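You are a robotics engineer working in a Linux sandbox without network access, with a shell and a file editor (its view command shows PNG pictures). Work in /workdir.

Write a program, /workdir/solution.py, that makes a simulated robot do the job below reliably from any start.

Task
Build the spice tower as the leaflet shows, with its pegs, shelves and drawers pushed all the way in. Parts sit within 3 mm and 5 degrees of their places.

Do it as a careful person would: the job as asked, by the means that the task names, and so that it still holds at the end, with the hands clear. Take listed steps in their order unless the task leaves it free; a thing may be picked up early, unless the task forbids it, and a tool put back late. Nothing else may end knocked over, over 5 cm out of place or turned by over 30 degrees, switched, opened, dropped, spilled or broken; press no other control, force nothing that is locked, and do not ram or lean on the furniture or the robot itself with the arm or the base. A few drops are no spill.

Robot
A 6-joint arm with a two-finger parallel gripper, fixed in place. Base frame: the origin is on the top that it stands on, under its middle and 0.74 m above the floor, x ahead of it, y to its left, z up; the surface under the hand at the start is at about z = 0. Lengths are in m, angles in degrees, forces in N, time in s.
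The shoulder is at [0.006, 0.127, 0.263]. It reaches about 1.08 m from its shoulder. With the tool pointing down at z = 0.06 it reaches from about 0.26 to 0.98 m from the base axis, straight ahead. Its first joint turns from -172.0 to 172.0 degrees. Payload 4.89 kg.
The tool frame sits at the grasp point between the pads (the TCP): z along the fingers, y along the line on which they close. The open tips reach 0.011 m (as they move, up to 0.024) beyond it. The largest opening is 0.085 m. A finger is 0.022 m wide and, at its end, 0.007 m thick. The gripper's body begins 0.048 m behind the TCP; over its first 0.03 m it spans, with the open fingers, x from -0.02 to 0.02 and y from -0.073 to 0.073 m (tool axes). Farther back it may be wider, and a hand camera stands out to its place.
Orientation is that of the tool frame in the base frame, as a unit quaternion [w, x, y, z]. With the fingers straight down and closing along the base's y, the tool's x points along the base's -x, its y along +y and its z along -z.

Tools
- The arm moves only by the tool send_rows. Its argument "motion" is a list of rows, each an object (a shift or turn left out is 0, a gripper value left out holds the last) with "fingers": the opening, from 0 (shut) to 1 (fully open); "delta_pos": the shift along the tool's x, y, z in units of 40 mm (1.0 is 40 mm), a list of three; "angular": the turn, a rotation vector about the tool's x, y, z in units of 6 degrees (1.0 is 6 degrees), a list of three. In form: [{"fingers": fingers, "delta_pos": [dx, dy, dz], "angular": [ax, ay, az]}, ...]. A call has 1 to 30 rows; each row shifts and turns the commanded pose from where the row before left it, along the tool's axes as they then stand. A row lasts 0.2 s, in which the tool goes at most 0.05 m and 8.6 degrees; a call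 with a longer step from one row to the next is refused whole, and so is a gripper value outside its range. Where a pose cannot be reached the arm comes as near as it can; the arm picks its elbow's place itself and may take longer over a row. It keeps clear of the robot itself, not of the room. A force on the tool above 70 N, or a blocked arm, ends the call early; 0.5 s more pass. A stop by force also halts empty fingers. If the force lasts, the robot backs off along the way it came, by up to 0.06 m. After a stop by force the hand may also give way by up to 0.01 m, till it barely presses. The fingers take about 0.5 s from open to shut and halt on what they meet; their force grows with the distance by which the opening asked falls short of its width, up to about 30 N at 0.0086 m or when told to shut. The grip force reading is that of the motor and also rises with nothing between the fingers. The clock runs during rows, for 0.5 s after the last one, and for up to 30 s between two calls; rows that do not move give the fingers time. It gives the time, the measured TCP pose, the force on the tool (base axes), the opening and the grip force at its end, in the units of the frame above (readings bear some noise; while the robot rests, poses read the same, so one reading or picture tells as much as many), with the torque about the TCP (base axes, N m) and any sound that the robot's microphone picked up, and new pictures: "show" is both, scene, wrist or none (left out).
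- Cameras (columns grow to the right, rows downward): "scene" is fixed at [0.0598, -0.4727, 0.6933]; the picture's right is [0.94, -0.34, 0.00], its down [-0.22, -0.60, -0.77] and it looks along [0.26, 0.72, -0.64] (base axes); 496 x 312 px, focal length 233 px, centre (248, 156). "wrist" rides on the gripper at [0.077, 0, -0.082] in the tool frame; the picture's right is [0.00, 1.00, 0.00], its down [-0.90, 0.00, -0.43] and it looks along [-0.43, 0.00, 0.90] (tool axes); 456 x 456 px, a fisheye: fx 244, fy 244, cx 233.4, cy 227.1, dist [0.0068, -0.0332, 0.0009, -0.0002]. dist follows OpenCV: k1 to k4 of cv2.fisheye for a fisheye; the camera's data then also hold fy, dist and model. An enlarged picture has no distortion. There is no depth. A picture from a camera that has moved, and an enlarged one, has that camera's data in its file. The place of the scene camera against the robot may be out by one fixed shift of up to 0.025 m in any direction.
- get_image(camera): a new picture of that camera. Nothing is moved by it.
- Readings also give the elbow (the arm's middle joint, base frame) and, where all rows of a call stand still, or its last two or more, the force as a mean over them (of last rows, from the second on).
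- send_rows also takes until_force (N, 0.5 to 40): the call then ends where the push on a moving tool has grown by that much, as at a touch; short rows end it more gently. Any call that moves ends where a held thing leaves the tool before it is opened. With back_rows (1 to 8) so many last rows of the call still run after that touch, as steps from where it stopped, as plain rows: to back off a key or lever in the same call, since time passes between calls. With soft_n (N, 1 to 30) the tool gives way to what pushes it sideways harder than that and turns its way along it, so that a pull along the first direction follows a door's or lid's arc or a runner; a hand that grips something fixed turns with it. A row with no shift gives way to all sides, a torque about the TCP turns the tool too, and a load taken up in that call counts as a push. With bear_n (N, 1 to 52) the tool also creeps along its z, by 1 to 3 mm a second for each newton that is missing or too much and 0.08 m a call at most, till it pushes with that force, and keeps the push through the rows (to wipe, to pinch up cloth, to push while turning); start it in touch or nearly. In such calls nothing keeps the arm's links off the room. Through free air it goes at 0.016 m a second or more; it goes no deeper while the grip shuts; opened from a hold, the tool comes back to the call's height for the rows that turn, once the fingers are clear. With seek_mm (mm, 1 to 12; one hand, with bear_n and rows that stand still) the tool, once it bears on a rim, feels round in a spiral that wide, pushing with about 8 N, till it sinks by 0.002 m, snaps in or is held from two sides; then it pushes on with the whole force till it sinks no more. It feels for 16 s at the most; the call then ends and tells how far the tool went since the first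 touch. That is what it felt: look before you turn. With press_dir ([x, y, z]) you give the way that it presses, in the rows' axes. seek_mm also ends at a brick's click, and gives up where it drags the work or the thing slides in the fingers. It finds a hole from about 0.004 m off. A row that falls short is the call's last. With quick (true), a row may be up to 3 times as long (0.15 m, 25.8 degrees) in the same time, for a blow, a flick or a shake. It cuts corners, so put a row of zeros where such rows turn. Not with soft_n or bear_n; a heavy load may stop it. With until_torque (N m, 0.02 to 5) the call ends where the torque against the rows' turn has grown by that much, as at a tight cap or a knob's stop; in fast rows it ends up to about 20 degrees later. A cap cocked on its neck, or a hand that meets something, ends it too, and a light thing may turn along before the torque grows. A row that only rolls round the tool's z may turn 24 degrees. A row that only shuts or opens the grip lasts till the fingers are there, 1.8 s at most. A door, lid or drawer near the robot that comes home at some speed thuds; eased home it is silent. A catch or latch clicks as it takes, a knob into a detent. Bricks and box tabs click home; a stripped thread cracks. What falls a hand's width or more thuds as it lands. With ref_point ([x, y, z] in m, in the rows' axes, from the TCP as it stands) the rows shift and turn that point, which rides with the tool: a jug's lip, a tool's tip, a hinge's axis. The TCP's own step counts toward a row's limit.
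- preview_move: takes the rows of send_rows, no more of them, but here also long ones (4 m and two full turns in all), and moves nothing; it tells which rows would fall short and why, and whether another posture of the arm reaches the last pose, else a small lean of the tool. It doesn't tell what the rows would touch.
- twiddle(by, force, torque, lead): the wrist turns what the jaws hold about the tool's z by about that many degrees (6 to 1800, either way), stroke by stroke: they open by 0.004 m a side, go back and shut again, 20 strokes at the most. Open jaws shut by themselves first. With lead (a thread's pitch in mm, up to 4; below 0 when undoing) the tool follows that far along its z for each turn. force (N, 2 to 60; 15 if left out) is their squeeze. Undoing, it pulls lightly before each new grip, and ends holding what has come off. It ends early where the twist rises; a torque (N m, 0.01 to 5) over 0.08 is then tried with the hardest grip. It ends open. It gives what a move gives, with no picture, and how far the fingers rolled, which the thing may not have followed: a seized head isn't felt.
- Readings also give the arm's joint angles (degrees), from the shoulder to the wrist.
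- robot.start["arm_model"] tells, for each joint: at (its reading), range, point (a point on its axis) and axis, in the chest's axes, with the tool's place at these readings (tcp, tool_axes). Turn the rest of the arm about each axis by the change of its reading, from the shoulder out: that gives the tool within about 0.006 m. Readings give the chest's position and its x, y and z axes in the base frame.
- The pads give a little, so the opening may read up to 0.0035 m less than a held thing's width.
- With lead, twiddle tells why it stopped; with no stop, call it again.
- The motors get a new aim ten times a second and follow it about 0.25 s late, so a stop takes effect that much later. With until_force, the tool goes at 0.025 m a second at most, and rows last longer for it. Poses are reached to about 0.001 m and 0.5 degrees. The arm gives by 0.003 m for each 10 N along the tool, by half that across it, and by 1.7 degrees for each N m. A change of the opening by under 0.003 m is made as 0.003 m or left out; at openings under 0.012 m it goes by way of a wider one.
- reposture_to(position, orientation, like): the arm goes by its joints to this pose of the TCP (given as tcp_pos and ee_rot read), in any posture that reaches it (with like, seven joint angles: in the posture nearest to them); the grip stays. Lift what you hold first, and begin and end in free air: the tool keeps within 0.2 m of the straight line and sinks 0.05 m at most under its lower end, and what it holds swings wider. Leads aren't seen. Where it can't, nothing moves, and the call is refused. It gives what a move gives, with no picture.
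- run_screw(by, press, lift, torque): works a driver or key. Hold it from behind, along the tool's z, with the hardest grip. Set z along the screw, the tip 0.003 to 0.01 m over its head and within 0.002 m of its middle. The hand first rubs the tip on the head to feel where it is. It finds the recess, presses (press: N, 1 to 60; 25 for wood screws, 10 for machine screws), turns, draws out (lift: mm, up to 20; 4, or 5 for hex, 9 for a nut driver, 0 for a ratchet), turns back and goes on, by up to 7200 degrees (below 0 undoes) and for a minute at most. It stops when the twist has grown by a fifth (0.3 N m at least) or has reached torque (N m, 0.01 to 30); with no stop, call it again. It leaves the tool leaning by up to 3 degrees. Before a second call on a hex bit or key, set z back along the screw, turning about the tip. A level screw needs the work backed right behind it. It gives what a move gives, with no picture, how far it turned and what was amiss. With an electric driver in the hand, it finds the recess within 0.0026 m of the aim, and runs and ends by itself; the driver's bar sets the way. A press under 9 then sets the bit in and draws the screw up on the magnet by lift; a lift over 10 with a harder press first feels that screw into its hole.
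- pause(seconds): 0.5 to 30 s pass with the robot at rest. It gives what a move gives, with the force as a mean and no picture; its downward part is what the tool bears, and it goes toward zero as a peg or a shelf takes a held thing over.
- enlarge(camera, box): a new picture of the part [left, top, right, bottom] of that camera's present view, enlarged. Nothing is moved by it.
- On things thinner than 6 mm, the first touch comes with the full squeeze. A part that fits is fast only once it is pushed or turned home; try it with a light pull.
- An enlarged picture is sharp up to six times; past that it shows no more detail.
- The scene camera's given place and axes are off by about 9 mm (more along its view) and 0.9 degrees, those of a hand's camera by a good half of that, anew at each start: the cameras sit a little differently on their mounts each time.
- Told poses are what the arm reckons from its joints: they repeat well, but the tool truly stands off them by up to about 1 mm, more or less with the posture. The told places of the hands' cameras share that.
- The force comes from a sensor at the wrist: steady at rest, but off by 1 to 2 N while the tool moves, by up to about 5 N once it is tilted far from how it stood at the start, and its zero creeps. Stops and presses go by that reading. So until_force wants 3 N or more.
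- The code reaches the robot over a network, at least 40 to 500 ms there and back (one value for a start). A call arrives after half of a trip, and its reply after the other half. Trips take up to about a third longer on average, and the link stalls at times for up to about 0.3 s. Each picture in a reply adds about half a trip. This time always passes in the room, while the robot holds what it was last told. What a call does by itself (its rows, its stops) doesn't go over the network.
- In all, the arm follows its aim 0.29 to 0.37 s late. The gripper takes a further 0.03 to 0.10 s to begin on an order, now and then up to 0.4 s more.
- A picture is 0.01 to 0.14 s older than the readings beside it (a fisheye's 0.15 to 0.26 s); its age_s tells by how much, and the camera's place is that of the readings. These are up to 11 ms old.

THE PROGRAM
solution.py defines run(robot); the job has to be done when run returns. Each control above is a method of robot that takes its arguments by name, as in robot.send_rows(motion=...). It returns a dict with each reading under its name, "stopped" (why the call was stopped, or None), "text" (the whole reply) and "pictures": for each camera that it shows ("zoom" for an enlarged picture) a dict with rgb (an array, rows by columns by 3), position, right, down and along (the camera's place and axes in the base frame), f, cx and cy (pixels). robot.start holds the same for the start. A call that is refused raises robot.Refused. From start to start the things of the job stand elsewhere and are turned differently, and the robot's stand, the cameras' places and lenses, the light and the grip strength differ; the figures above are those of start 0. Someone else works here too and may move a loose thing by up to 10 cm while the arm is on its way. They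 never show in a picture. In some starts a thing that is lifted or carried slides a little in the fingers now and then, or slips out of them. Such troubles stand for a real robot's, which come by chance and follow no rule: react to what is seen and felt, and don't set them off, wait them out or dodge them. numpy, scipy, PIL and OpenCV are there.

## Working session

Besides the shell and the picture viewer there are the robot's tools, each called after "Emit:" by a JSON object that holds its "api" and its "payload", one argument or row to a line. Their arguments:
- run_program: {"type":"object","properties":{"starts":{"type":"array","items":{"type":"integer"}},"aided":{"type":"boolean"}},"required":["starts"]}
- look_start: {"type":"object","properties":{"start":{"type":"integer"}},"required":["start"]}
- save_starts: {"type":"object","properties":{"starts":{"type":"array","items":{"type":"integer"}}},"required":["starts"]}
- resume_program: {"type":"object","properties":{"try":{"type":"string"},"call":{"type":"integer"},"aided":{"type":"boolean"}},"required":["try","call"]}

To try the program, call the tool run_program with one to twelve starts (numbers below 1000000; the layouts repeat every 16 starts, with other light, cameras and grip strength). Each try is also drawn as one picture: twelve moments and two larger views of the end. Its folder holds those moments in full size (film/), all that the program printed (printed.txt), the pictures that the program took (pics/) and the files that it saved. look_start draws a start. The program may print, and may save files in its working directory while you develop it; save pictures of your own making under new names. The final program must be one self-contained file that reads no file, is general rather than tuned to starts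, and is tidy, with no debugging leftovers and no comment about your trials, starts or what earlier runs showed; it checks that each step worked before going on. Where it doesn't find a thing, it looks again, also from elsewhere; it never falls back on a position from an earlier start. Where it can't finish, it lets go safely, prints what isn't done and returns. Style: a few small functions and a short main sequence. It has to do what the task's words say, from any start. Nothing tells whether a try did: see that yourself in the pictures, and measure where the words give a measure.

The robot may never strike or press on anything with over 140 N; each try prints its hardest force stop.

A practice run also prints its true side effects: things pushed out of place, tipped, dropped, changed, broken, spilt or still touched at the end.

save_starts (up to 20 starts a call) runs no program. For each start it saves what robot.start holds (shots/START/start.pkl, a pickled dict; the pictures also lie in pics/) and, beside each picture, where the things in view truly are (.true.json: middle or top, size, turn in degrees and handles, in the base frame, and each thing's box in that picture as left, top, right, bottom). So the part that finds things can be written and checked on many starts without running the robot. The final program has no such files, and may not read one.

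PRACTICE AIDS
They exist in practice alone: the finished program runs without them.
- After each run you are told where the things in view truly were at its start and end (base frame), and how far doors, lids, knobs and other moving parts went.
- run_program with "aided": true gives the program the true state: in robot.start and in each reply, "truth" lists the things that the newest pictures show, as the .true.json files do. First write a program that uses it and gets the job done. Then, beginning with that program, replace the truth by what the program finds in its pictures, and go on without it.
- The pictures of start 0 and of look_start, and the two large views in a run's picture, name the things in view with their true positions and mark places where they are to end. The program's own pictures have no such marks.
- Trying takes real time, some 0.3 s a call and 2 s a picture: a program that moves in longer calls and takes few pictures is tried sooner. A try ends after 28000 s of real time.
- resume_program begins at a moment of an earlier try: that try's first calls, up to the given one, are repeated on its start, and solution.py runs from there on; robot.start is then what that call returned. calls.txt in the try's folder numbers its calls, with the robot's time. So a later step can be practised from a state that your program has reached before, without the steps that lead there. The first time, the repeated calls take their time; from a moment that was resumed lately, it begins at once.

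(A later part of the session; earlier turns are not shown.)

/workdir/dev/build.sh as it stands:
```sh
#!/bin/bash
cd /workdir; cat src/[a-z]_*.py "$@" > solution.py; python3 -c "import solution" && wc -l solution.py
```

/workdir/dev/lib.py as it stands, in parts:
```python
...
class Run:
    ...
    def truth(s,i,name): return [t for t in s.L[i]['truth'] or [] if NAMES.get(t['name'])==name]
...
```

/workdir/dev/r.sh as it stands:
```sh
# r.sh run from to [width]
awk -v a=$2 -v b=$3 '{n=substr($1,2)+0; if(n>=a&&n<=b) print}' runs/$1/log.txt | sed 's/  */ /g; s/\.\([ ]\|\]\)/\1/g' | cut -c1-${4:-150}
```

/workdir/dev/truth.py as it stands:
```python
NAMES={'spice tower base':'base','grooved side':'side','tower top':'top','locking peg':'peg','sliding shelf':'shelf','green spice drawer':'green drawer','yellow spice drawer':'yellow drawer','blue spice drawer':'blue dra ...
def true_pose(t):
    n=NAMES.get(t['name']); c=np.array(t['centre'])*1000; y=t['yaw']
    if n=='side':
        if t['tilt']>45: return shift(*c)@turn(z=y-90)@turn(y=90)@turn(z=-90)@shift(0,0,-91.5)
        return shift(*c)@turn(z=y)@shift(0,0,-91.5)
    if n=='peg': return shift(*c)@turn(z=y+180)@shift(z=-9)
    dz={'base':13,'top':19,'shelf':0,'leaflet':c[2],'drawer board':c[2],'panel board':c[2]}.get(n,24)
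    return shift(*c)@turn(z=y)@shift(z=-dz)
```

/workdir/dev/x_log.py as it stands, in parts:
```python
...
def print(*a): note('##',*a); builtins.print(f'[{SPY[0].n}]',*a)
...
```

Emit:
{"api": "run_program", "payload": {
  "starts": [76,67,66,75,81,82,83,84,85,86,87,88],
  "aided": true
}}

```text
start 76: the program ran to its end; ended at 1393 s after 609 calls; force stops 0; side effects: none; picture: runs/034_start76/film.png
truly, at the start (base frame, m): spice tower base middle [0.352, -0.356, 0.013], turned 44.0 degrees; grooved side middle [0.101, -0.335, 0.051], turned 92.0 degrees; locking peg middle [0.209, -0.446, 0.017], turned 87.0 degrees; sliding shelf middle [0.562, -0.319, 0.024], turned -7.0 degrees; grooved side middle [0.103, -0.387, 0.051], turned 92.0 degrees; locking peg middle [0.126, -0.511, 0.017], turned 116.0 degrees; sliding shelf middle [0.672, -0.331, 0.024], turned -7.0 degrees; tower top middle [0.032, -0.496, 0.027], turned -101.0 degrees; green spice drawer middle [0.601, -0.46, 0.032], turned -7.0 degrees; yellow spice drawer middle [0.765, -0.446, 0.028], turned -31.0 degrees; blue spice drawer middle [0.514, -0.45, 0.032], turned -7.0 degrees; spice tower leaflet middle [0.391, -0.125, 0.133], turned -5.0 degrees; tower drawer board middle [0.608, -0.398, 0.01], turned -7.0 degrees; tower panel board middle [0.105, -0.427, 0.012], turned 2.0 degrees
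truly, at the end (base frame, m): spice tower base middle [0.36, -0.473, 0.013], turned -87.0 degrees; grooved side middle [0.363, -0.506, 0.118], turned -87.0 degrees; locking peg middle [0.359, -0.437, 0.209], turned 93.0 degrees; grooved side middle [0.359, -0.44, 0.118], turned 93.0 degrees; locking peg middle [0.363, -0.51, 0.209], turned -86.0 degrees; tower top middle [0.361, -0.473, 0.209], turned 94.0 degrees; green spice drawer middle [0.346, -0.474, 0.05], turned -87.0 degrees; yellow spice drawer middle [0.346, -0.475, 0.107], turned -87.0 degrees; blue spice drawer middle [0.346, -0.475, 0.165], turned -87.0 degrees; spice tower leaflet middle [0.389, -0.127, 0.133], turned -5.0 degrees
[409] Setback: there is no clear way for the arm.
[410] Setback: there is no clear way for the arm.
[587] The tower is built.

start 67: the program ran to its end; ended at 1293 s after 619 calls; force stops 0; side effects: none; picture: runs/034_start67/film.png
truly, at the start (base frame, m): spice tower base middle [0.457, -0.447, 0.013], turned 106.0 degrees; grooved side middle [0.21, -0.388, 0.051], turned 90.0 degrees; locking peg middle [0.351, -0.454, 0.007], turned -86.0 degrees; sliding shelf middle [0.666, -0.395, 0.024], turned -6.0 degrees; grooved side middle [0.21, -0.44, 0.051], turned 90.0 degrees; locking peg middle [0.321, -0.553, 0.017], turned -46.0 degrees; sliding shelf middle [0.775, -0.405, 0.024], turned -6.0 degrees; tower top middle [0.136, -0.585, 0.027], turned 29.0 degrees; green spice drawer middle [0.707, -0.535, 0.032], turned -6.0 degrees; yellow spice drawer middle [0.856, -0.589, 0.028], turned -29.0 degrees; blue spice drawer middle [0.62, -0.527, 0.032], turned -6.0 degrees; spice tower leaflet middle [0.465, -0.184, 0.133], turned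 4.0 degrees
truly, at the end (base frame, m): spice tower base middle [0.457, -0.447, 0.013], turned 105.0 degrees; grooved side middle [0.448, -0.415, 0.118], turned 105.0 degrees; locking peg middle [0.447, -0.412, 0.209], turned 105.0 degrees; sliding shelf middle [0.461, -0.446, 0.079], turned 105.0 degrees; grooved side middle [0.465, -0.479, 0.118], turned -75.0 degrees; locking peg middle [0.466, -0.481, 0.209], turned -75.0 degrees; sliding shelf middle [0.461, -0.446, 0.137], turned 105.0 degrees; tower top middle [0.457, -0.447, 0.209], turned 105.0 degrees; green spice drawer middle [0.471, -0.443, 0.05], turned 105.0 degrees; yellow spice drawer middle [0.47, -0.443, 0.107], turned 105.0 degrees; blue spice drawer middle [0.47, -0.443, 0.165], turned 105.0 degrees
[284] Setback: the peg is not where it was.
[618] The tower is built.

start 66: the program ran to its end; ended at 1416 s after 621 calls; force stops 0; side effects: none; picture: runs/034_start66/film.png
truly, at the start (base frame, m): spice tower base middle [0.467, -0.46, 0.013], turned 164.0 degrees; grooved side middle [0.21, -0.388, 0.051], turned 90.0 degrees; locking peg middle [0.355, -0.42, 0.013], turned -166.0 degrees; sliding shelf middle [0.689, -0.395, 0.024], turned -13.0 degrees; grooved side middle [0.21, -0.44, 0.051], turned 90.0 degrees; locking peg middle [0.305, -0.522, 0.017], turned 67.0 degrees; sliding shelf middle [0.796, -0.42, 0.024], turned -13.0 degrees; tower top middle [0.112, -0.543, 0.027], turned 136.0 degrees; green spice drawer middle [0.712, -0.54, 0.032], turned -13.0 degrees; yellow spice drawer middle [0.856, -0.585, 0.029], turned 25.0 degrees; blue spice drawer middle [0.627, -0.521, 0.032], turned -13.0 degrees; tower panel board middle [0.21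, -0.48, 0.012], turned 0.0 degrees; spice tower leaflet middle [0.507, -0.184, 0.133], turned -6.0 degrees
truly, at the end (base frame, m): spice tower base middle [0.468, -0.46, 0.013], turned -90.0 degrees; grooved side middle [0.469, -0.492, 0.118], turned -90.0 degrees; locking peg middle [0.469, -0.496, 0.209], turned -90.0 degrees; sliding shelf middle [0.464, -0.46, 0.079], turned -90.0 degrees; grooved side middle [0.468, -0.426, 0.118], turned 90.0 degrees; locking peg middle [0.469, -0.423, 0.209], turned 90.0 degrees; sliding shelf middle [0.464, -0.459, 0.137], turned -90.0 degrees; tower top middle [0.469, -0.46, 0.209], turned -90.0 degrees; green spice drawer middle [0.454, -0.459, 0.05], turned -90.0 degrees; yellow spice drawer middle [0.454, -0.46, 0.107], turned -90.0 degrees; blue spice drawer middle [0.454, -0.459, 0.165], turned -90.0 degrees; spice tower leaflet middle [0.507, -0.184, 0.133], turned -6.0 degrees
[128] Setback: the base is not where it was.
[620] The tower is built.

start 75: the program ran to its end; ended at 1914 s after 841 calls; force stops 0; side effects: ch drawer blue on the floor; picture: runs/034_start75/film.png
truly, at the start (base frame, m): spice tower base middle [0.374, -0.437, 0.013], turned -158.0 degrees; grooved side middle [0.103, -0.327, 0.051], turned 89.0 degrees; locking peg middle [0.214, -0.461, 0.017], turned -62.0 degrees; sliding shelf middle [0.587, -0.307, 0.024], turned -10.0 degrees; grooved side middle [0.103, -0.379, 0.051], turned 89.0 degrees; locking peg middle [0.143, -0.454, 0.017], turned -31.0 degrees; sliding shelf middle [0.695, -0.327, 0.024], turned -10.0 degrees; tower top middle [0.028, -0.49, 0.027], turned 32.0 degrees; green spice drawer middle [0.617, -0.451, 0.032],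 turned -10.0 degrees; yellow spice drawer middle [0.753, -0.483, 0.03], turned 96.0 degrees; blue spice drawer middle [0.53, -0.435, 0.032], turned -10.0 degrees
truly, at the end (base frame, m): spice tower base middle [0.369, -0.464, 0.013], turned -87.0 degrees; grooved side middle [0.371, -0.497, 0.118], turned -87.0 degrees; locking peg middle [0.367, -0.427, 0.209], turned 93.0 degrees; sliding shelf middle [0.364, -0.464, 0.137], turned -87.0 degrees; grooved side middle [0.368, -0.431, 0.118], turned 94.0 degrees; locking peg middle [0.371, -0.501, 0.209], turned -90.0 degrees; sliding shelf middle [0.364, -0.464, 0.079], turned -87.0 degrees; tower top middle [0.369, -0.464, 0.209], turned -87.0 degrees; green spice drawer middle [0.354, -0.466, 0.05], turned -87.0 degrees; yellow spice drawer middle [0.354, -0.465, 0.107], turned -87.0 degrees; blue spice drawer middle [1.252, -0.809, -0.709], turned -90.0 degrees; spice tower leaflet middle [0.381, -0.126, 0.133], turned 2.0 degrees
[517] Setback: the blue drawer slipped out of the fingers.
[585] Setback: the blue drawer is nowhere to be seen.
[662] Setback: the blue drawer is nowhere to be seen.
[740] Setback: the blue drawer is nowhere to be seen.
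[816] Setback: the blue drawer is nowhere to be seen.
[816] Not done: blue drawer

start 81: the program ran to its end; ended at 1218 s after 562 calls; force stops 0; side effects: none; picture: runs/034_start81/film.png
truly, at the start (base frame, m): spice tower base middle [0.386, -0.52, 0.013], turned -76.0 degrees; grooved side middle [0.338, -0.748, 0.051], turned -177.0 degrees; locking peg middle [0.469, -0.704, 0.017], turned -40.0 degrees; sliding shelf middle [0.357, -0.312, 0.024], turned 92.0 degrees; grooved side middle [0.39, -0.744, 0.051], turned -177.0 degrees; locking peg middle [0.487, -0.637, 0.017], turned 93.0 degrees; sliding shelf middle [0.354, -0.202, 0.024], turned 92.0 degrees; tower top middle [0.53, -0.832, 0.027], turned -31.0 degrees; green spice drawer middle [0.491, -0.252, 0.032], turned 92.0 degrees; yellow spice drawer middle [0.494, -0.1, 0.028], turned 98.0 degrees; blue spice drawer middle [0.494, -0.34, 0.032], turned 92.0 degrees; spice tower leaflet middle [0.131, -0.569, 0.133], turned 100.0 degrees
truly, at the end (base frame, m): spice tower base middle [0.409, -0.498, 0.013], turned 0.0 degrees; grooved side middle [0.443, -0.498, 0.118], turned 0.0 degrees; locking peg middle [0.447, -0.498, 0.209], turned 0.0 degrees; sliding shelf middle [0.41, -0.502, 0.079], turned 0.0 degrees; grooved side middle [0.377, -0.497, 0.118], turned 180.0 degrees; locking peg middle [0.374, -0.497, 0.209], turned 180.0 degrees; sliding shelf middle [0.41, -0.502, 0.137], turned 0.0 degrees; tower top middle [0.41, -0.498, 0.209], turned 180.0 degrees; green spice drawer middle [0.41, -0.512, 0.05], turned 0.0 degrees; yellow spice drawer middle [0.411, -0.512, 0.107], turned 0.0 degrees; blue spice drawer middle [0.411, -0.512, 0.165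], turned 0.0 degrees; spice tower leaflet middle [0.131, -0.569, 0.133], turned 100.0 degrees
[561] The tower is built.

start 82: the program ran to its end; ended at 1272 s after 626 calls; force stops 0; side effects: none; picture: runs/034_start82/film.png
truly, at the start (base frame, m): spice tower base middle [0.467, -0.46, 0.013], turned 164.0 degrees; grooved side middle [0.21, -0.388, 0.051], turned 90.0 degrees; locking peg middle [0.355, -0.42, 0.013], turned -166.0 degrees; sliding shelf middle [0.689, -0.396, 0.024], turned -13.0 degrees; grooved side middle [0.21, -0.44, 0.051], turned 90.0 degrees; locking peg middle [0.305, -0.522, 0.017], turned 67.0 degrees; sliding shelf middle [0.796, -0.421, 0.024], turned -13.0 degrees; tower top middle [0.112, -0.543, 0.027], turned 136.0 degrees; green spice drawer middle [0.712, -0.541, 0.032], turned -13.0 degrees; yellow spice drawer middle [0.856, -0.585, 0.029], turned 25.0 degrees; blue spice drawer middle [0.626, -0.521, 0.032], turned -13.0 degrees; tower panel board middle [0.21, -0.48, 0.012], turned 0.0 degrees; spice tower leaflet middle [0.507, -0.184, 0.133], turned -6.0 degrees
truly, at the end (base frame, m): spice tower base middle [0.469, -0.46, 0.013], turned -90.0 degrees; grooved side middle [0.469, -0.493, 0.118], turned -90.0 degrees; locking peg middle [0.47, -0.425, 0.209], turned 90.0 degrees; sliding shelf middle [0.464, -0.46, 0.079], turned -90.0 degrees; grooved side middle [0.469, -0.428, 0.118], turned 90.0 degrees; locking peg middle [0.469, -0.497, 0.209], turned -90.0 degrees; sliding shelf middle [0.464, -0.46, 0.137], turned -90.0 degrees; tower top middle [0.469, -0.461, 0.209], turned 90.0 degrees; green spice drawer middle [0.455, -0.461, 0.05], turned -90.0 degrees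; yellow spice drawer middle [0.454, -0.461, 0.107], turned -90.0 degrees; blue spice drawer middle [0.455, -0.461, 0.165], turned -90.0 degrees; spice tower leaflet middle [0.507, -0.184, 0.133], turned -6.0 degrees
[625] The tower is built.

start 83: the program ran to its end; ended at 1809 s after 615 calls; force stops 0; side effects: ch peg1 on the floor; picture: runs/034_start83/film.png
truly, at the start (base frame, m): spice tower base middle [0.457, -0.447, 0.013], turned 106.0 degrees; grooved side middle [0.21, -0.388, 0.051], turned 90.0 degrees; locking peg middle [0.351, -0.454, 0.007], turned -86.0 degrees; sliding shelf middle [0.666, -0.395, 0.024], turned -6.0 degrees; grooved side middle [0.21, -0.44, 0.051], turned 90.0 degrees; locking peg middle [0.321, -0.553, 0.017], turned -46.0 degrees; sliding shelf middle [0.775, -0.406, 0.024], turned -6.0 degrees; tower top middle [0.136, -0.585, 0.027], turned 29.0 degrees; green spice drawer middle [0.707, -0.536, 0.032], turned -6.0 degrees; yellow spice drawer middle [0.855, -0.59, 0.028], turned -29.0 degrees; blue spice drawer middle [0.62, -0.527, 0.032], turned -6.0 degrees; spice tower leaflet middle [0.465, -0.181, 0.133], turned 5.0 degrees; tower panel board middle [0.21, -0.48, 0.012], turned 0.0 degrees
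truly, at the end (base frame, m): spice tower base middle [0.457, -0.447, 0.013], turned 106.0 degrees; grooved side middle [0.447, -0.416, 0.118], turned 106.0 degrees; locking peg middle [0.234, -0.531, 0.017], turned -26.0 degrees; sliding shelf middle [0.666, -0.395, 0.024], turned -6.0 degrees; grooved side middle [0.466, -0.479, 0.118], turned -74.0 degrees; sliding shelf middle [0.775, -0.406, 0.024], turned -6.0 degrees; tower top middle [0.456, -0.448, 0.209], turned 106.0 degrees; green spice drawer middle [0.707, -0.536, 0.032], turned -6.0 degrees; yellow spice drawer middle [0.398, -0.592, 0.024], turned -31.0 degrees; blue spice drawer middle [0.62, -0.527, 0.032], turned -6.0 degrees; spice tower leaflet middle [0.465, -0.181, 0.133], turned 5.0 degrees; tower drawer board middle [0.713, -0.473, 0.01], turned -6.0 degrees
[258] Setback: the peg is not in its place.
[335] Setback: the peg is nowhere to be seen.
[452] Setback: the peg is nowhere to be seen.
[531] Setback: the peg is nowhere to be seen.
[614] Setback: the peg is nowhere to be seen.
[614] Not done: peg, peg, shelf, shelf, green drawer, yellow drawer, blue drawer

start 84: the program ran to its end; ended at 1254 s after 605 calls; force stops 0; side effects: none; picture: runs/034_start84/film.png
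truly, at the start (base frame, m): spice tower base middle [0.46, -0.468, 0.013], turned 130.0 degrees; grooved side middle [0.21, -0.388, 0.051], turned 90.0 degrees; locking peg middle [0.234, -0.515, 0.017], turned 21.0 degrees; sliding shelf middle [0.658, -0.374, 0.024], turned 3.0 degrees; grooved side middle [0.21, -0.44, 0.051], turned 90.0 degrees; locking peg middle [0.328, -0.554, 0.017], turned -63.0 degrees; sliding shelf middle [0.768, -0.368, 0.024], turned 3.0 degrees; tower top middle [0.146, -0.582, 0.027], turned -87.0 degrees; green spice drawer middle [0.721, -0.507, 0.032], turned 3.0 degrees; yellow spice drawer middle [0.885, -0.484, 0.028], turned 77.0 degrees; blue spice drawer middle [0.633, -0.512, 0.032], turned 3.0 degrees; spice tower leaflet middle [0.464, -0.171, 0.133], turned 8.0 degrees; tower drawer board middle [0.717, -0.444, 0.01], turned 3.0 degrees
truly, at the end (base frame, m): spice tower base middle [0.465, -0.482, 0.013], turned -86.0 degrees; grooved side middle [0.468, -0.515, 0.118], turned -86.0 degrees; locking peg middle [0.468, -0.518, 0.209], turned -87.0 degrees; sliding shelf middle [0.461, -0.482, 0.079], turned -86.0 degrees; grooved side middle [0.464, -0.449, 0.118], turned 94.0 degrees; locking peg middle [0.463, -0.446, 0.209], turned 93.0 degrees; sliding shelf middle [0.461, -0.482, 0.137], turned -86.0 degrees; tower top middle [0.466, -0.482, 0.209], turned 93.0 degrees; green spice drawer middle [0.449, -0.483, 0.05], turned -86.0 degrees; yellow spice drawer middle [0.451, -0.483, 0.107], turned -86.0 degrees; blue spice drawer middle [0.451, -0.483, 0.165], turned -86.0 degrees; spice tower leaflet middle [0.464, -0.171, 0.133], turned 8.0 degrees
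[604] The tower is built.

start 85: the program ran to its end; ended at 1313 s after 625 calls; force stops 0; side effects: none; picture: runs/034_start85/film.png
truly, at the start (base frame, m): spice tower base middle [0.415, -0.34, 0.013], turned -5.0 degrees; grooved side middle [0.143, -0.324, 0.051], turned 96.0 degrees; locking peg middle [0.213, -0.413, 0.017], turned -101.0 degrees; sliding shelf middle [0.596, -0.336, 0.024], turned -1.0 degrees; grooved side middle [0.149, -0.376, 0.051], turned 96.0 degrees; locking peg middle [0.207, -0.508, 0.017], turned -83.0 degrees; sliding shelf middle [0.706, -0.338, 0.024], turned -1.0 degrees; tower top middle [0.111, -0.481, 0.027], turned 6.0 degrees; green spice drawer middle [0.648, -0.473, 0.032], turned -1.0 degrees; yellow spice drawer middle [0.777, -0.505, 0.031], turned -25.0 degrees; blue spice drawer middle [0.56, -0.471, 0.032], turned -1.0 degrees; spice tower leaflet middle [0.404, -0.126, 0.133], turned 2.0 degrees; tower drawer board middle [0.65, -0.41, 0.01], turned -1.0 degrees
truly, at the end (base frame, m): spice tower base middle [0.402, -0.433, 0.013], turned -89.0 degrees; grooved side middle [0.403, -0.466, 0.118], turned -89.0 degrees; locking peg middle [0.402, -0.397, 0.209], turned 91.0 degrees; grooved side middle [0.402, -0.4, 0.118], turned 91.0 degrees; locking peg middle [0.403, -0.47, 0.209], turned -89.0 degrees; tower top middle [0.402, -0.433, 0.209], turned 91.0 degrees; blue spice drawer middle [0.387, -0.434, 0.165], turned -89.0 degrees; spice tower leaflet middle [0.402, -0.125, 0.133], turned 2.0 degrees
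[133] Setback: the base is not where it was.
[600] The tower is built.

start 86: the program ran to its end; ended at 1424 s after 614 calls; force stops 0; side effects: none; picture: runs/034_start86/film.png
truly, at the start (base frame, m): spice tower base middle [0.431, -0.446, 0.013], turned -132.0 degrees; grooved side middle [0.204, -0.378, 0.051], turned 88.0 degrees; locking peg middle [0.287, -0.477, 0.017], turned -14.0 degrees; sliding shelf middle [0.655, -0.407, 0.024], turned 0.0 degrees; grooved side middle [0.203, -0.43, 0.051], turned 88.0 degrees; locking peg middle [0.326, -0.562, 0.017], turned 158.0 degrees; sliding shelf middle [0.765, -0.407, 0.024], turned 0.0 degrees; tower top middle [0.16, -0.565, 0.027], turned -36.0 degrees; green spice drawer middle [0.71, -0.543, 0.032], turned 0.0 degrees; yellow spice drawer middle [0.879, -0.488, 0.024], turned 179.0 degrees; blue spice drawer middle [0.622, -0.543, 0.032], turned 0.0 degrees; tower panel board middle [0.202, -0.47, 0.012], turned -2.0 degrees; spice tower leaflet middle [0.444, -0.176, 0.133], turned 7.0 degrees; water bottle middle [-0.26, -0.45, 0.167], turned 180.0 degrees
truly, at the end (base frame, m): spice tower base middle [0.457, -0.495, 0.013], turned -92.0 degrees; grooved side middle [0.456, -0.528, 0.118], turned -92.0 degrees; locking peg middle [0.456, -0.532, 0.209], turned -92.0 degrees; sliding shelf middle [0.452, -0.495, 0.079], turned -92.0 degrees; grooved side middle [0.458, -0.463, 0.118], turned 88.0 degrees; locking peg middle [0.458, -0.46, 0.209], turned 88.0 degrees; sliding shelf middle [0.452, -0.495, 0.137], turned -92.0 degrees; tower top middle [0.457, -0.495, 0.209], turned -92.0 degrees; green spice drawer middle [0.442, -0.495, 0.05], turned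 -92.0 degrees; yellow spice drawer middle [0.442, -0.496, 0.107], turned -92.0 degrees; blue spice drawer middle [0.442, -0.496, 0.165], turned -92.0 degrees; spice tower leaflet middle [0.444, -0.176, 0.133], turned 7.0 degrees
[278] Setback: the peg is not where it was.
[613] The tower is built.

start 87: the program ran to its end; ended at 1815 s after 723 calls; force stops 0; side effects: none; picture: runs/034_start87/film.png
truly, at the start (base frame, m): spice tower base middle [0.449, -0.404, 0.013], turned 167.0 degrees; grooved side middle [0.205, -0.374, 0.051], turned 86.0 degrees; locking peg middle [0.249, -0.488, 0.017], turned 16.0 degrees; sliding shelf middle [0.678, -0.382, 0.024], turned -8.0 degrees; grooved side middle [0.201, -0.426, 0.051], turned 86.0 degrees; locking peg middle [0.23, -0.568, 0.017], turned 77.0 degrees; sliding shelf middle [0.787, -0.398, 0.024], turned -8.0 degrees; tower top middle [0.136, -0.548, 0.027], turned 172.0 degrees; green spice drawer middle [0.713, -0.524, 0.032], turned -8.0 degrees; yellow spice drawer middle [0.801, -0.589, 0.032], turned 157.0 degrees; blue spice drawer middle [0.626, -0.512, 0.032], turned -8.0 degrees; tower panel board middle [0.199, -0.466, 0.012], turned -4.0 degrees; lid middle [-0.26, -0.45, 0.27], turned -180.0 degrees
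truly, at the end (base frame, m): spice tower base middle [0.461, -0.484, 0.013], turned -90.0 degrees; grooved side middle [0.461, -0.517, 0.118], turned -90.0 degrees; locking peg middle [0.461, -0.519, 0.209], turned -90.0 degrees; sliding shelf middle [0.678, -0.382, 0.024], turned -8.0 degrees; grooved side middle [0.46, -0.451, 0.118], turned 90.0 degrees; locking peg middle [0.46, -0.447, 0.209], turned 90.0 degrees; sliding shelf middle [0.587, -0.553, 0.043], turned -23.0 degrees; tower top middle [0.461, -0.484, 0.209], turned 90.0 degrees; green spice drawer middle [0.713, -0.524, 0.032], turned -8.0 degrees; yellow spice drawer middle [0.801, -0.589, 0.032], turned 157.0 degrees; blue spice drawer middle [0.626, -0.511, 0.032], turned -9.0 degrees; spice tower leaflet middle [0.463, -0.186, 0.133], turned -8.0 degrees
[160] Setback: the side slipped out of the fingers.
[339] Setback: the shelf slipped out of the fingers.
[419] Setback: the shelf is nowhere to be seen.
[515] Setback: the shelf is nowhere to be seen.
[605] Setback: the shelf is nowhere to be seen.
[699] Setback: the shelf is nowhere to be seen.
[699] Not done: shelf, shelf, green drawer, yellow drawer, blue drawer

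start 88: the program ran to its end; ended at 1698 s after 700 calls; force stops 0; side effects: none; picture: runs/034_start88/film.png
truly, at the start (base frame, m): spice tower base middle [0.36, -0.477, 0.013], turned -173.0 degrees; grooved side middle [0.11, -0.388, 0.051], turned 90.0 degrees; locking peg middle [0.225, -0.534, 0.017], turned 107.0 degrees; sliding shelf middle [0.546, -0.376, 0.024], turned 2.0 degrees; grooved side middle [0.11, -0.44, 0.051], turned 90.0 degrees; locking peg middle [0.263, -0.483, 0.007], turned -162.0 degrees; sliding shelf middle [0.656, -0.372, 0.024], turned 2.0 degrees; tower top middle [0.06, -0.54, 0.027], turned 0.0 degrees; green spice drawer middle [0.607, -0.51, 0.032], turned 2.0 degrees; yellow spice drawer middle [0.744, -0.524, 0.03], turned -2.0 degrees; blue spice drawer middle [0.519, -0.513, 0.032], turned 2.0 degrees; tower panel board middle [0.11, -0.48, 0.012], turned 0.0 degrees; spice tower leaflet middle [0.379, -0.171, 0.133], turned -6.0 degrees; tower drawer board middle [0.604, -0.447, 0.01], turned 2.0 degrees
truly, at the end (base frame, m): spice tower base middle [0.359, -0.483, 0.013], turned -86.0 degrees; grooved side middle [0.362, -0.515, 0.118], turned -86.0 degrees; locking peg middle [0.357, -0.446, 0.209], turned 94.0 degrees; sliding shelf middle [0.355, -0.483, 0.079], turned -86.0 degrees; grooved side middle [0.358, -0.45, 0.118], turned 94.0 degrees; locking peg middle [0.362, -0.519, 0.209], turned -86.0 degrees; sliding shelf middle [0.355, -0.483, 0.137], turned -86.0 degrees; tower top middle [0.36, -0.483, 0.209], turned 94.0 degrees; green spice drawer middle [0.345, -0.484, 0.05], turned -86.0 degrees; yellow spice drawer middle [0.345, -0.483, 0.107], turned -86.0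 degrees; blue spice drawer middle [0.345, -0.484, 0.165], turned -86.0 degrees; spice tower leaflet middle [0.377, -0.171, 0.133], turned -6.0 degrees
[270] Setback: the peg is not where it was.
[521] Setback: the yellow drawer slipped out of the fingers.
[676] The tower is built.
```

```bash
cd /workdir; grep -c leant runs/034_*/log.txt; python3 dev/sum.py 034 | grep -A1 '^==' | cut -c1-200; dev/r.sh 034_start83 225 262 240
```

```text
runs/034_start66/log.txt:0
runs/034_start67/log.txt:0
runs/034_start75/log.txt:0
runs/034_start76/log.txt:0
runs/034_start81/log.txt:0
runs/034_start82/log.txt:0
runs/034_start83/log.txt:0
runs/034_start84/log.txt:0
runs/034_start85/log.txt:0
runs/034_start86/log.txt:0
runs/034_start87/log.txt:0
runs/034_start88/log.txt:0
== 034_start66 [621 p202 t1416] END cpu 220.17 regrips 4 pushes 7 dba0.51 dle0.48 dpa0.37 ddr0.37 conf5 hold14 towe28 insp30
   si1.1 si1.5 to1.0 pe2.2 pe1.4 sh1.0 sh1.4 gr1.7 ye1.4 bl1.7
--
== 034_start67 [619 p183 t1293] END cpu 166.13 regrips 3 pushes 9 dba0.43 dle0.58 dpa0.4 ddr0.37 conf1 hold18 towe26 insp32
   si0.7 si0.7 to0.0 pe0.2 pe1.5 sh0.9 sh0.9 gr1.1 ye1.8 bl1.8
--
== 034_start75 [841 p314 t1914] END cpu 433.99 regrips 5 pushes 6 dba0.44 dle0.55 dpa0.37 ddr0.45 conf23 hold28 towe21 insp23
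   si0.9 si0.6 to0.0 pe2.1 pe2.1 sh0.3 sh0.3 gr1.6 ye1.0 BLUE DRAWER[ 390.7  878.7 -873. ]
--
== 034_start76 [609 p186 t1393] END cpu 176.43 regrips 4 pushes 8 dba0.54 dle0.54 dpa0.4 ddr0.43 conf27 hold23 towe26 insp28
   si0.9 si1.4 to1.0 pe1.3 PEG[2.1 1.1 0. ] sh1.0 sh1.0 gr1.4 ye1.9 bl1.9
--
== 034_start81 [562 p170 t1218] END cpu 157.36 regrips 2 pushes 9 dba0.46 dle0.56 dpa0.41 ddr0.4 conf28 hold25 towe24 insp31
   si1.5 si1.1 to1.0 pe1.0 PEG[3. 0. 0.] sh1.4 sh1.4 gr1.7 YELLOW DRAWER[2. 1. 1.] BLUE DRAWER[2. 1. 1.]
--
== 034_start82 [626 p196 t1272] END cpu 206.59 regrips 4 pushes 9 dba0.52 dle0.51 dpa0.28 ddr0.37 conf30 hold27 towe21 insp28
   si1.1 si0.5 to1.0 pe1.0 pe2.0 sh0.0 sh0.0 gr1.7 ye1.4 bl1.7
--
== 034_start83 [615 p262 t1809] END cpu 466.87 regrips 2 pushes 1 dba0.53 dle0.56 dpa0.41 ddr0.38 conf30 hold25 towe30 insp0
   si0.6 si1.3 to1.4 PEG[  15.7  237.5 -192. ] PEG[ -54.3  237.5 -192. ] SHELF[  -7.6 -210.2  -55. ] SHELF[  -7.6 -210.2 -113. ] GREEN DRAWER[-154.5 -200.8  -17. ] YELLOW DRAWER[-123.1  111.7  -82. ] 
--
== 034_start84 [605 p188 t1254] END cpu 181.86 regrips 4 pushes 7 dba0.52 dle0.61 dpa0.43 ddr0.43 conf19 hold26 towe25 insp28
   si1.4 si0.9 to1.0 pe1.2 pe1.2 sh1.0 sh1.0 gr1.4 ye1.4 bl1.4
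--
== 034_start85 [625 p200 t1313] END cpu 176.19 regrips 5 pushes 8 dba0.42 dle0.39 dpa0.26 ddr0.25 conf1 hold28 towe25 insp26
   si0.8 si0.7 to0.0 pe1.2 pe2.0 sh0.1 sh0.1 gr1.2 ye1.2 bl1.2
--
== 034_start86 [614 p191 t1424] END cpu 188.01 regrips 4 pushes 8 dba0.45 dle0.58 dpa0.41 ddr0.39 conf0 hold28 towe28 insp27
   si1.1 si0.5 to0.0 pe0.2 pe2.0 sh0.2 sh0.2 gr1.1 ye1.8 bl1.8
--
== 034_start87 [723 p302 t1814] END cpu 297.54 regrips 4 pushes 2 dba0.47 dle0.58 dpa0.42 ddr0.39 conf0 hold24 towe32 insp38
   si1.1 si0.5 to0.0 pe2.2 pe0.0 SHELF[ 69. 131. -36.] SHELF[ 69. 131. -94.] GREEN DRAWER[ 40. 267. -17.] YELLOW DRAWER[105. 355. -74.] BLUE DRAWER[  27.  180. -132.]
--
== 034_start88 [700 p220 t1698] END cpu 238.55 regrips 8 pushes 7 dba0.48 dle0.58 dpa0.43 ddr0.41 conf7 hold24 towe13 insp34
   si1.4 si1.3 to1.0 pe2.1 pe1.2 sh1.0 sh1.0 gr1.4 ye1.7 bl1.4
[225 p84 t573] tower [44.13, 44.13] [ 0.1 -0 0.1 -0 0.1 -0.1] err[ 0.1 -0.3 -0.7] tilt 0.1/0
[230 p84 t585] ease 3.79 off [ 0.1 0.1 0.3 0.2 -0.1 0.2] F [-0.2 0.1 0.2] [-0.9 -0 1 ] [-0.3 -0.6 1.1] [ 1.4 -0 2.1]
[232 p85 t587] hold [31.24, 31.24, 31.24, 31.24, 30.24] [ 0.2 0.1 0 -0 -0 -0 ] err[-0.8 -0.1 -1 ] tilt 0.2/3
[233 p86 t587] tower [44.14, 42.14] [ 0.3 0.5 -0.2 -0 -0 0.2] err[-0.5 -0.1 -0.9] tilt 0.1/0
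[239 p86 t601] ease 0.14 off [ 0.1 -0.1 -0.1 0.2 -0 -0.2] F [ 0.2 -0.1 -1.6] [-0.2 -0.1 -0.2] [ 0.6 -0.2 0.2] [-0.2 0 0.2] [ 0.8 -0.5 0.6]
[241 p86 t605] done w 26.00
[241 p86 t605] push_home
[244 p87 t609] tower [46.1, 46.1] [ 0.8 -0.2 0.5 0 -0 0 ] err[-0.5 0.7 -0.3] tilt 0.0/0
[251 p87 t625] ease 0.39 off [0.2 0 0 0.2 0.1 0 ] F [-1.2 -0 -0.1] [-0.8 -0.6 -0.6] [-0.1 -0.1 -0.5] [-0.3 0.7 -0.6] [-0.1 0.4 -0.7] [-0.3 0 -0.2]
[254 p88 t630] done w 0.00
[258 p90 t638] tower [41.25, 41.25] [-1.4 0.4 -0.9 0.1 0.1 0.1] err[-0.5 -0.7 -1.2] tilt 0.0/0
[258 p90 t638] tower [41.29, 41.29] [ 0.3 0.3 -0 0 -0 -0.1] err[-0.8 -0.5 -1.2] tilt 0.1/0
[258 p90 t638] inspect peg [0.53, 0.53] False err[231.9 50.1 190.6] tilt 0.1/0
[258 p90 t638] ## Setback: the peg is not in its place.
[258 p90 t638] STEP 3 peg cpu 123.48
[262 p92 t648] spot peg False [0.09] [ 466 -481 11] 
```

```bash
cd /workdir; cat dev/show2.py; cat dev/snap.py; cat dev/lib.py
```

```text
"show2.py run:i ... : pictures of several runs with the believed things drawn in (raw with r suffix)"
exec(open('/workdir/dev/lib.py').read())
ims=[]; RS={}
for a in sys.argv[1:]:
    r,i=a.split(':'); raw=i.endswith('r'); i=int(i.rstrip('r')); R=RS[r]=RS.get(r) or Run(r)
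    p=R.pic(i); e=R.L[i]; T=R.things(i); n=R.L[min(i+1,len(R.L)-1)]
    it=[(t.kind.shape,t.pose) for t in T if not t.lost and t.name not in ('stand',*BOARDS) and not (t.name==e['load'])]
    if e['load']: it.append((KINDS[e['load']].shape,e['T']@(n['hold'] if n['load'] else e['hold'])))
    im=overlay(p,[] if raw else it); cv2.putText(im,f"{a} {e['tag']}",(4,14),0,.5,(255,0,255),1); ims.append(im)
tile(ims,min(3,len(ims)))
"exec after lib: job_at(run, label) -> Job restored from a snapshot"
exec(open('/workdir/dev/lib.py').read())
ALLKINDS=[BASE,SIDE,TOP,PEG,SHELF,LEAFLET,STAND,*DRAWERS.values(),*BOARDS.values(),*PACKED_BOARDS.values()]
def job_at(run,label):
    S=pickle.load(open(f'/workdir/runs/{run}/snaps.pkl','rb')); d=[s for s in S if s[2].replace("'",'').startswith(label)][0][3]
    j=Job(Fake(int(run.split('start')[1])%16))
    T=j.arm.things=[Thing(n,ALLKINDS[k],p,l) for n,k,p,l in d['things']]; j.tower=Tower(T[d['base']]); j.tower.parts={T[i]:p for i,p in d['parts']}
    j.tower.done=d['done']; j.fitted={n:T[i] for n,i in d['fitted'].items()}; j.leaflet=T[d['leaflet']]; j.arm.aim=d['aim']
    return j
import glob,pickle,sys,time,json
def _load(g):
    for f in sorted(glob.glob('/workdir/src/[a-z]_*.py')):
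        exec(compile(open(f).read(),f,'exec'),g)
_load(globals())
np.set_printoptions(precision=2,suppress=True,linewidth=170)
def tile(ims,cols,path='/workdir/view/a.png'):
    h=max(i.shape[0] for i in ims); w=max(i.shape[1] for i in ims)
    M=np.zeros((h*((len(ims)+cols-1)//cols),w*cols,3),np.uint8)
    for k,i in enumerate(ims): M[k//cols*h:k//cols*h+i.shape[0],k%cols*w:k%cols*w+i.shape[1]]=i
    cv2.imwrite(path,M[...,::-1])
exec(open('/workdir/dev/truth.py').read())
KINDS={'base':BASE,'side':SIDE,'top':TOP,'peg':PEG,'shelf':SHELF,'leaflet':LEAFLET,**BOARDS,**{c+' drawer':k for c,k in DRAWERS.items()}}
def survey_dir(l): return f'/workdir/runs/010_start{l}' if l<4 else f'/workdir/runs/011_start{l+16}'
def layout(l):
    T=[Thing(n,KINDS.get(n,DRAWER),p) for n,p in pickle.load(open(survey_dir(l)+'/things.pkl','rb'))]
    T=[t for t in T if t.name!='leaflet']+[t for t in T if t.name=='leaflet'][:1]
    for t in T:
        if t.name=='peg' and t.pose[2,3]<-1: t.pose=shift(z=9)@t.pose@turn(x=90)@shift(z=-9)
    if l==3: [t for t in T if 'yellow' in t.name][0].pose=shift(856,-589,4)@turn(z=-29)
    return T
def why(arm,pose,width,ignore=None):
    q=joints_for(pose)
    if q is None:
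        R=JOINT_RANGES.copy(); JOINT_RANGES[:]=[-999,999]; q=joints_for(pose); JOINT_RANGES[:]=R
        return f'ik{None if q is None else [(i+1,round(v)) for i,v in enumerate(q) if not R[i,0]<=v<=R[i,1]]}'
    g=arm.clearance(pose,width,ignore)
    if g>0: return ''
    T=arm.things; out=[]; H=globals()['SAFE_HEIGHT']; globals()['SAFE_HEIGHT']=-1e4
    for t in [None]+T:
        if t is ignore and t: continue
        arm.things=[t] if t else []
        h=arm.clearance(pose,width)
        if h<=0: out.append(f"{t.name if t else 'table'}{h:.0f}")
        if h<=0 and not t: break
    arm.things=T; globals()['SAFE_HEIGHT']=H
    return ','.join(out) or f'zone{g:.0f}' 
def why_take(arm,t,pose,k):
    tool=pose@k.pose
    for i,(p,w) in enumerate([(tool,k.width),(shift(z=25)@tool,k.width)]+[(tool@shift(z=-b),k.opening) for b in (0,30,60)]):
        r=why(arm,p,w,t)
        if r: return f'{i}:{r}'
    return 'ok' 
def survey_log(l): return pickle.load(open(survey_dir(l)+'/log.pkl','rb'))
class Fake:
    def __init__(s,l): s.start=pickle.load(open(f'/workdir/shots/{l}/start.pkl','rb'))
def pic_of(e,cam):
    p=Picture(e['pic'],cam,e['T'],e['w']); p.rgb=e['pic']['rgb']; return p
def overlay(p,items,others=(),sc=1.0,colour=(0,255,255)):
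    im=cv2.resize(p.rgb,None,fx=sc,fy=sc,interpolation=cv2.INTER_CUBIC); im=(255*(im/255)**0.7).astype(np.uint8)
    for k,(shape,pose) in enumerate(items):
        for q in Outline(shape,pose,p,[*others,*items[:k],*items[k+1:]]).pixels*sc:
            if sc>1.2: cv2.circle(im,tuple(q.astype(int)),1,colour,-1)
            else: im[int(q[1]),int(q[0])]=colour
    return im
def perr(shape,a,b,sym=()):
    "middle error in world, rotation error deg (min over symmetries)"
    d=apply(a,shape.middle)-apply(b,shape.middle)
    r=min((between(b@S,a)[3:] for S in (np.eye(4),*sym)),key=norm)
    return np.r_[d,r]
def load(s,run='014'):
    L=pickle.load(open(f'/workdir/runs/{run}_start{s}/log.pkl','rb')); cam=Camera(np.eye(4),SWIVEL_SIGMAS); P={}
    for e in L: P.setdefault(e['tag'],[]).append(pic_of(e,cam))
    return L,P,cam
def middles(s,run='014'):
    "true middles by name from all the truths in the log"
    d={}
    for e in pickle.load(open(f'/workdir/runs/{run}_start{s}/log.pkl','rb')):
        for t in e['truth'] or []:
            n=NAMES.get(t['name']); c=np.array(t['centre'])*1000
            if n and not any(norm(c-x[0])<15 for x in d.get(n,[])): d.setdefault(n,[]).append((c,t))
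    return d
def show(res,kind,tr,n=3):
    out=[]; seen=[]
    for r,q in res:
        m=apply(q,kind.shape.middle)
        if any(norm(m-x)<25 for x in seen): continue
        seen.append(m); d=min(norm(m-x) for x in tr); out.append(f"{r*100:.0f}"+(f'*{d:.0f}' if d<25 else ''))
    return ' '.join(out[:n])

MULTS={'':None,'over':(1.5,1.5,1.5),'pink':(1.15,0.97,0.85),'cyan':(0.85,1,1.1),'dark':(.6,.6,.6)}
def hues(t): return t@HUES
class Run:
    def __init__(s,d,mult=None):
        s.L=pickle.load(open(f'/workdir/runs/{d}/log.pkl','rb')); s.mult=mult; s.gains=np.ones(3)
        if s.L and s.L[0]['tag']=='': c=Camera(None,None); calibrate_on_table(c,[s.pic(i) for i in range(3)]); s.gains=c.gains
    def pic(s,i,cam=None):
        e=s.L[i]
        if e['pic']['rgb'].ndim<3:
            e['pic']['rgb']=cv2.imdecode(e['pic']['rgb'],1)
            if s.mult is not None: e['pic']['rgb']=(e['pic']['rgb']*np.array(s.mult)).clip(0,255).astype(np.uint8)
        return pic_of(e,cam or Camera(e['lens'] if 'lens' in e else e['error']@LENS@turn(z=90),ARM_SIGMAS,s.gains))
    def things(s,i): return [Thing(n,{**KINDS,'stand':STAND}[n],p,l) for n,p,l in s.L[i]['things']]
    def truth(s,i,name): return [t for t in s.L[i]['truth'] or [] if NAMES.get(t['name'])==name]
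def plan_view(things,centre,marks=(),half=330,px=450):
    im=np.full((px,px,3),255,np.uint8); f=lambda p:np.int32((np.asarray(p)[...,:2]-centre[:2])*(1,-1)*px/2/half+px/2)
    for t in sorted(things,key=lambda t:t.middle[2]):
        for pc in t.kind.shape.pieces:
            q=apply(t.pose,pc); c=int(220-min(q[:,2].max(),230)*.8); h=cv2.convexHull(f(q)); cv2.fillConvexPoly(im,h,(c,c,min(255,c+30))); cv2.polylines(im,[h],True,(0,0,0),1)
    for shape,pose,col in marks:
        for pc in shape.pieces: cv2.polylines(im,[cv2.convexHull(f(apply(pose,pc)))],True,col,1)
    return im
```

```bash
cd /workdir; dev/r.sh 034_start83 205 226 200; python3 dev/show2.py 034_start83:83 034_start83:84 034_start83:85 034_start83:87r 034_start83:88r 034_start83:89r; python3 - <<'EOF'
exec(open('/workdir/dev/lib.py').read())
R=Run('034_start83')
for i in range(82,92): print(i,R.L[i]['tag'],[(t['centre'],t['yaw'],t['tilt']) for t in R.truth(i,'peg')],[(t['centre'],t['tilt']) for t in R.truth(i,'top')])
EOF
```

```text
[208 p77 t532] tower [40.17, 40.17] [ 0.3 0.4 -0.3 0 -0.1 0.1] err[-0.9 -0.8 -0.2] tilt 0.1/0
[208 p77 t532] tower [37.22, 37.22] [ 0.9 -0.1 0.1 -0 -0 -0.2] err[-1.1 0 -0.1] tilt 0.1/0
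[208 p77 t532] inspect top [39.44, 39.44] [-0.2 0 -1.4 0.2 0.2 -0.1] err[-0.1 0.6 -1.5] tilt 0.2/0
[208 p77 t532] STEP 3 peg cpu 118.60
[208 p77 t532] take peg 0
[212 p78 t544] confirm peg [47.46] [-0.4 -0.2 -0.1 -0 -0 -0.3] err[-0.4 0.5 -0 ] tilt 3.3/0
[214 p78 t550] ease -0.58 off [-0.1 -0.1 0.4 0 -0 -0.1] F [ 0.5 -0.7 0.5]
[215 p79 t550] confirm peg [45.44] [-0.5 0.1 -0.1 0 -0.1 -0.1] err[-0.2 0 -0.1] tilt 3.2/0
[218 p80 t554] hold [44.24, 44.24, 44.24, 44.24, 44.24] [ 0.1 0.1 0 -0 -0 -0 ] err[-0.3 -0 -0.8] tilt 3.5/0
[218 p80 t554] insert
[221 p81 t569] tower [45.09, 45.09] [-0.7 -1 -0.7 0 0 0.1] err[ 0.1 -0.4 -0.8] tilt 0.1/0
[222 p82 t569] hold [40.24, 40.24, 40.24, 40.24, 40.24] [ 0.1 0.1 0 -0 -0 -0 ] err[-0.3 0.6 -1.2] tilt 0.2/3
[224 p83 t573] hold [31.24, 31.24, 31.24, 31.24, 31.24] [ 0.1 0.1 0 -0 -0 -0 ] err[-0.5 0.1 -0.9] tilt 0.2/3
[225 p84 t573] tower [44.13, 44.13] [ 0.1 -0 0.1 -0 0.1 -0.1] err[ 0.1 -0.3 -0.7] tilt 0.1/0
82 measure_hold [([0.234, -0.531, 0.017], -26.0, 0), ([0.482, -0.542, 0.211], -74.0, 3)] [([0.456, -0.448, 0.209], 0)]
83 measure_hold [([0.234, -0.531, 0.017], -26.0, 0), ([0.476, -0.512, 0.21], -74.0, 3)] [([0.456, -0.448, 0.209], 0)]
84 measure_tower [([0.234, -0.531, 0.017], -26.0, 0), ([0.476, -0.512, 0.21], -74.0, 3)] [([0.456, -0.448, 0.209], 0)]
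85 measure_hold [([0.234, -0.531, 0.017], -26.0, 0), ([0.475, -0.511, 0.212], -74.0, 3)] [([0.456, -0.448, 0.209], 0)]
86 measure_tower [([0.234, -0.531, 0.017], -26.0, 0), ([0.475, -0.511, 0.212], -74.0, 3)] [([0.456, -0.448, 0.209], 0)]
87 measure_tower [([0.234, -0.531, 0.017], -26.0, 0), ([0.643, -0.961, -0.733], -91.0, 90)] [([0.456, -0.448, 0.209], 0)]
88 pegend [([0.234, -0.531, 0.017], -26.0, 0), ([0.643, -0.961, -0.733], -91.0, 90)] [([0.456, -0.448, 0.209], 0)]
89 inspect [([0.234, -0.531, 0.017], -26.0, 0), ([0.643, -0.961, -0.733], -91.0, 90)] [([0.456, -0.448, 0.209], 0)]
90 inspect [([0.234, -0.531, 0.017], -26.0, 0), ([0.643, -0.961, -0.733], -91.0, 90)] [([0.456, -0.448, 0.209], 0)]
91 spot [([0.234, -0.531, 0.017], -26.0, 0), ([0.643, -0.961, -0.733], -91.0, 90)] [([0.456, -0.448, 0.209], 0)]
```

View /workdir/view/a.png

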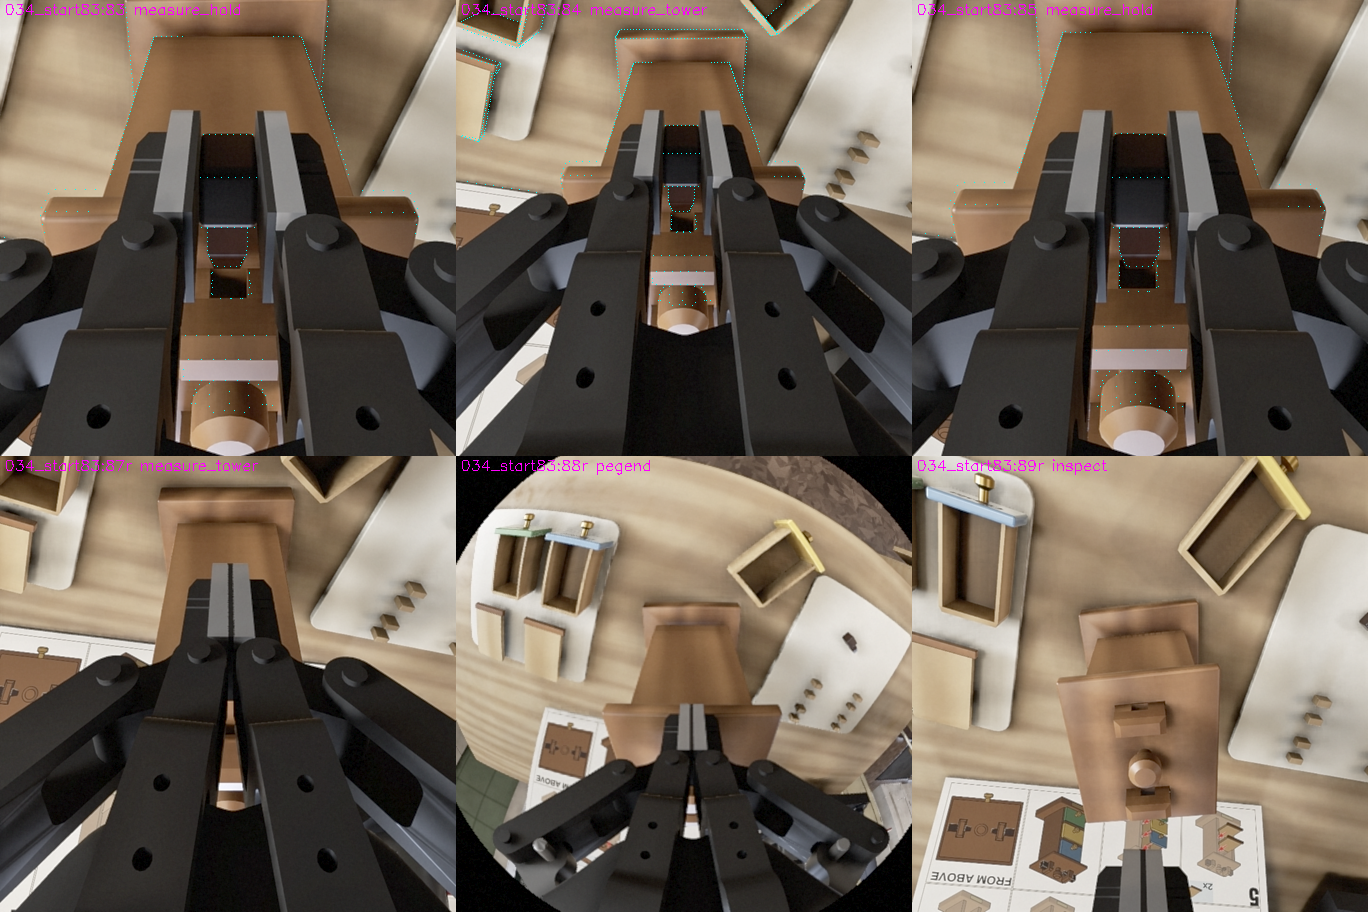

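```bash
cd /workdir; sed -n 222,246p runs/034_start83/calls.txt | cut -c1-330; cat dev/resume.py
```

```text
222 570.1 s enlarge
223 573.0 s send_rows
224 573.3 s enlarge
225 573.9 s enlarge
226 576.4 s send_rows
227 578.5 s send_rows
228 580.7 s send_rows
229 582.8 s send_rows
230 585.0 s send_rows
231 587.3 s send_rows
232 587.6 s enlarge
233 588.2 s enlarge
234 590.8 s send_rows
235 592.9 s send_rows
236 594.9 s send_rows
237 597.0 s send_rows
238 599.2 s send_rows
239 601.3 s send_rows
240 602.7 s send_rows
241 605.0 s send_rows
242 606.4 s send_rows
243 608.8 s send_rows
244 609.0 s enlarge
245 612.1 s send_rows
246 615.1 s send_rows
"resume.py run [call] : lists snapshots, or builds solution.py to resume from the last one at or before the call"
import pickle,sys,base64,os
S=pickle.load(open(f'/workdir/runs/{sys.argv[1]}/snaps.pkl','rb'))
if len(sys.argv)<3: print([(s[0],s[2]) for s in S]); sys.exit()
s=[s for s in S if s[0]<=int(sys.argv[2])][-1]
open('/workdir/dev/x_state.py','w').write(f"\nSTATE[0]=pickle.loads(base64.b64decode({base64.b64encode(pickle.dumps(s))!r}))\n")
os.system('/workdir/dev/build.sh dev/x_log.py dev/x_state.py '+' '.join(sys.argv[3:])); print('resume at call',s[0],s[2])
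```

```bash
cd /workdir; cat > solution.py <<'EOF'
import numpy as np
np.set_printoptions(precision=2,suppress=True)
def run(robot):
    f0=None
    for k in range(9):
        r=robot.send_rows(motion=[{'delta_pos':[-(2.2 if k else 0)/40,0,0]}]+[{}]*5)
        f=np.array(r['contact_force']); f0=f if f0 is None else f0
        t=robot.enlarge(camera='wrist',box=[170,120,300,250])['truth']
        print(k,np.array(r['tcp_pos'])*1000,f-f0,[(u['name'][-4:],u['centre'],u['tilt']) for u in t if u['name'] in('spice tower base','tower top') or (u['name']=='locking peg' and u['centre'][2]>.1)])
EOF
```

```text
(no output)
```

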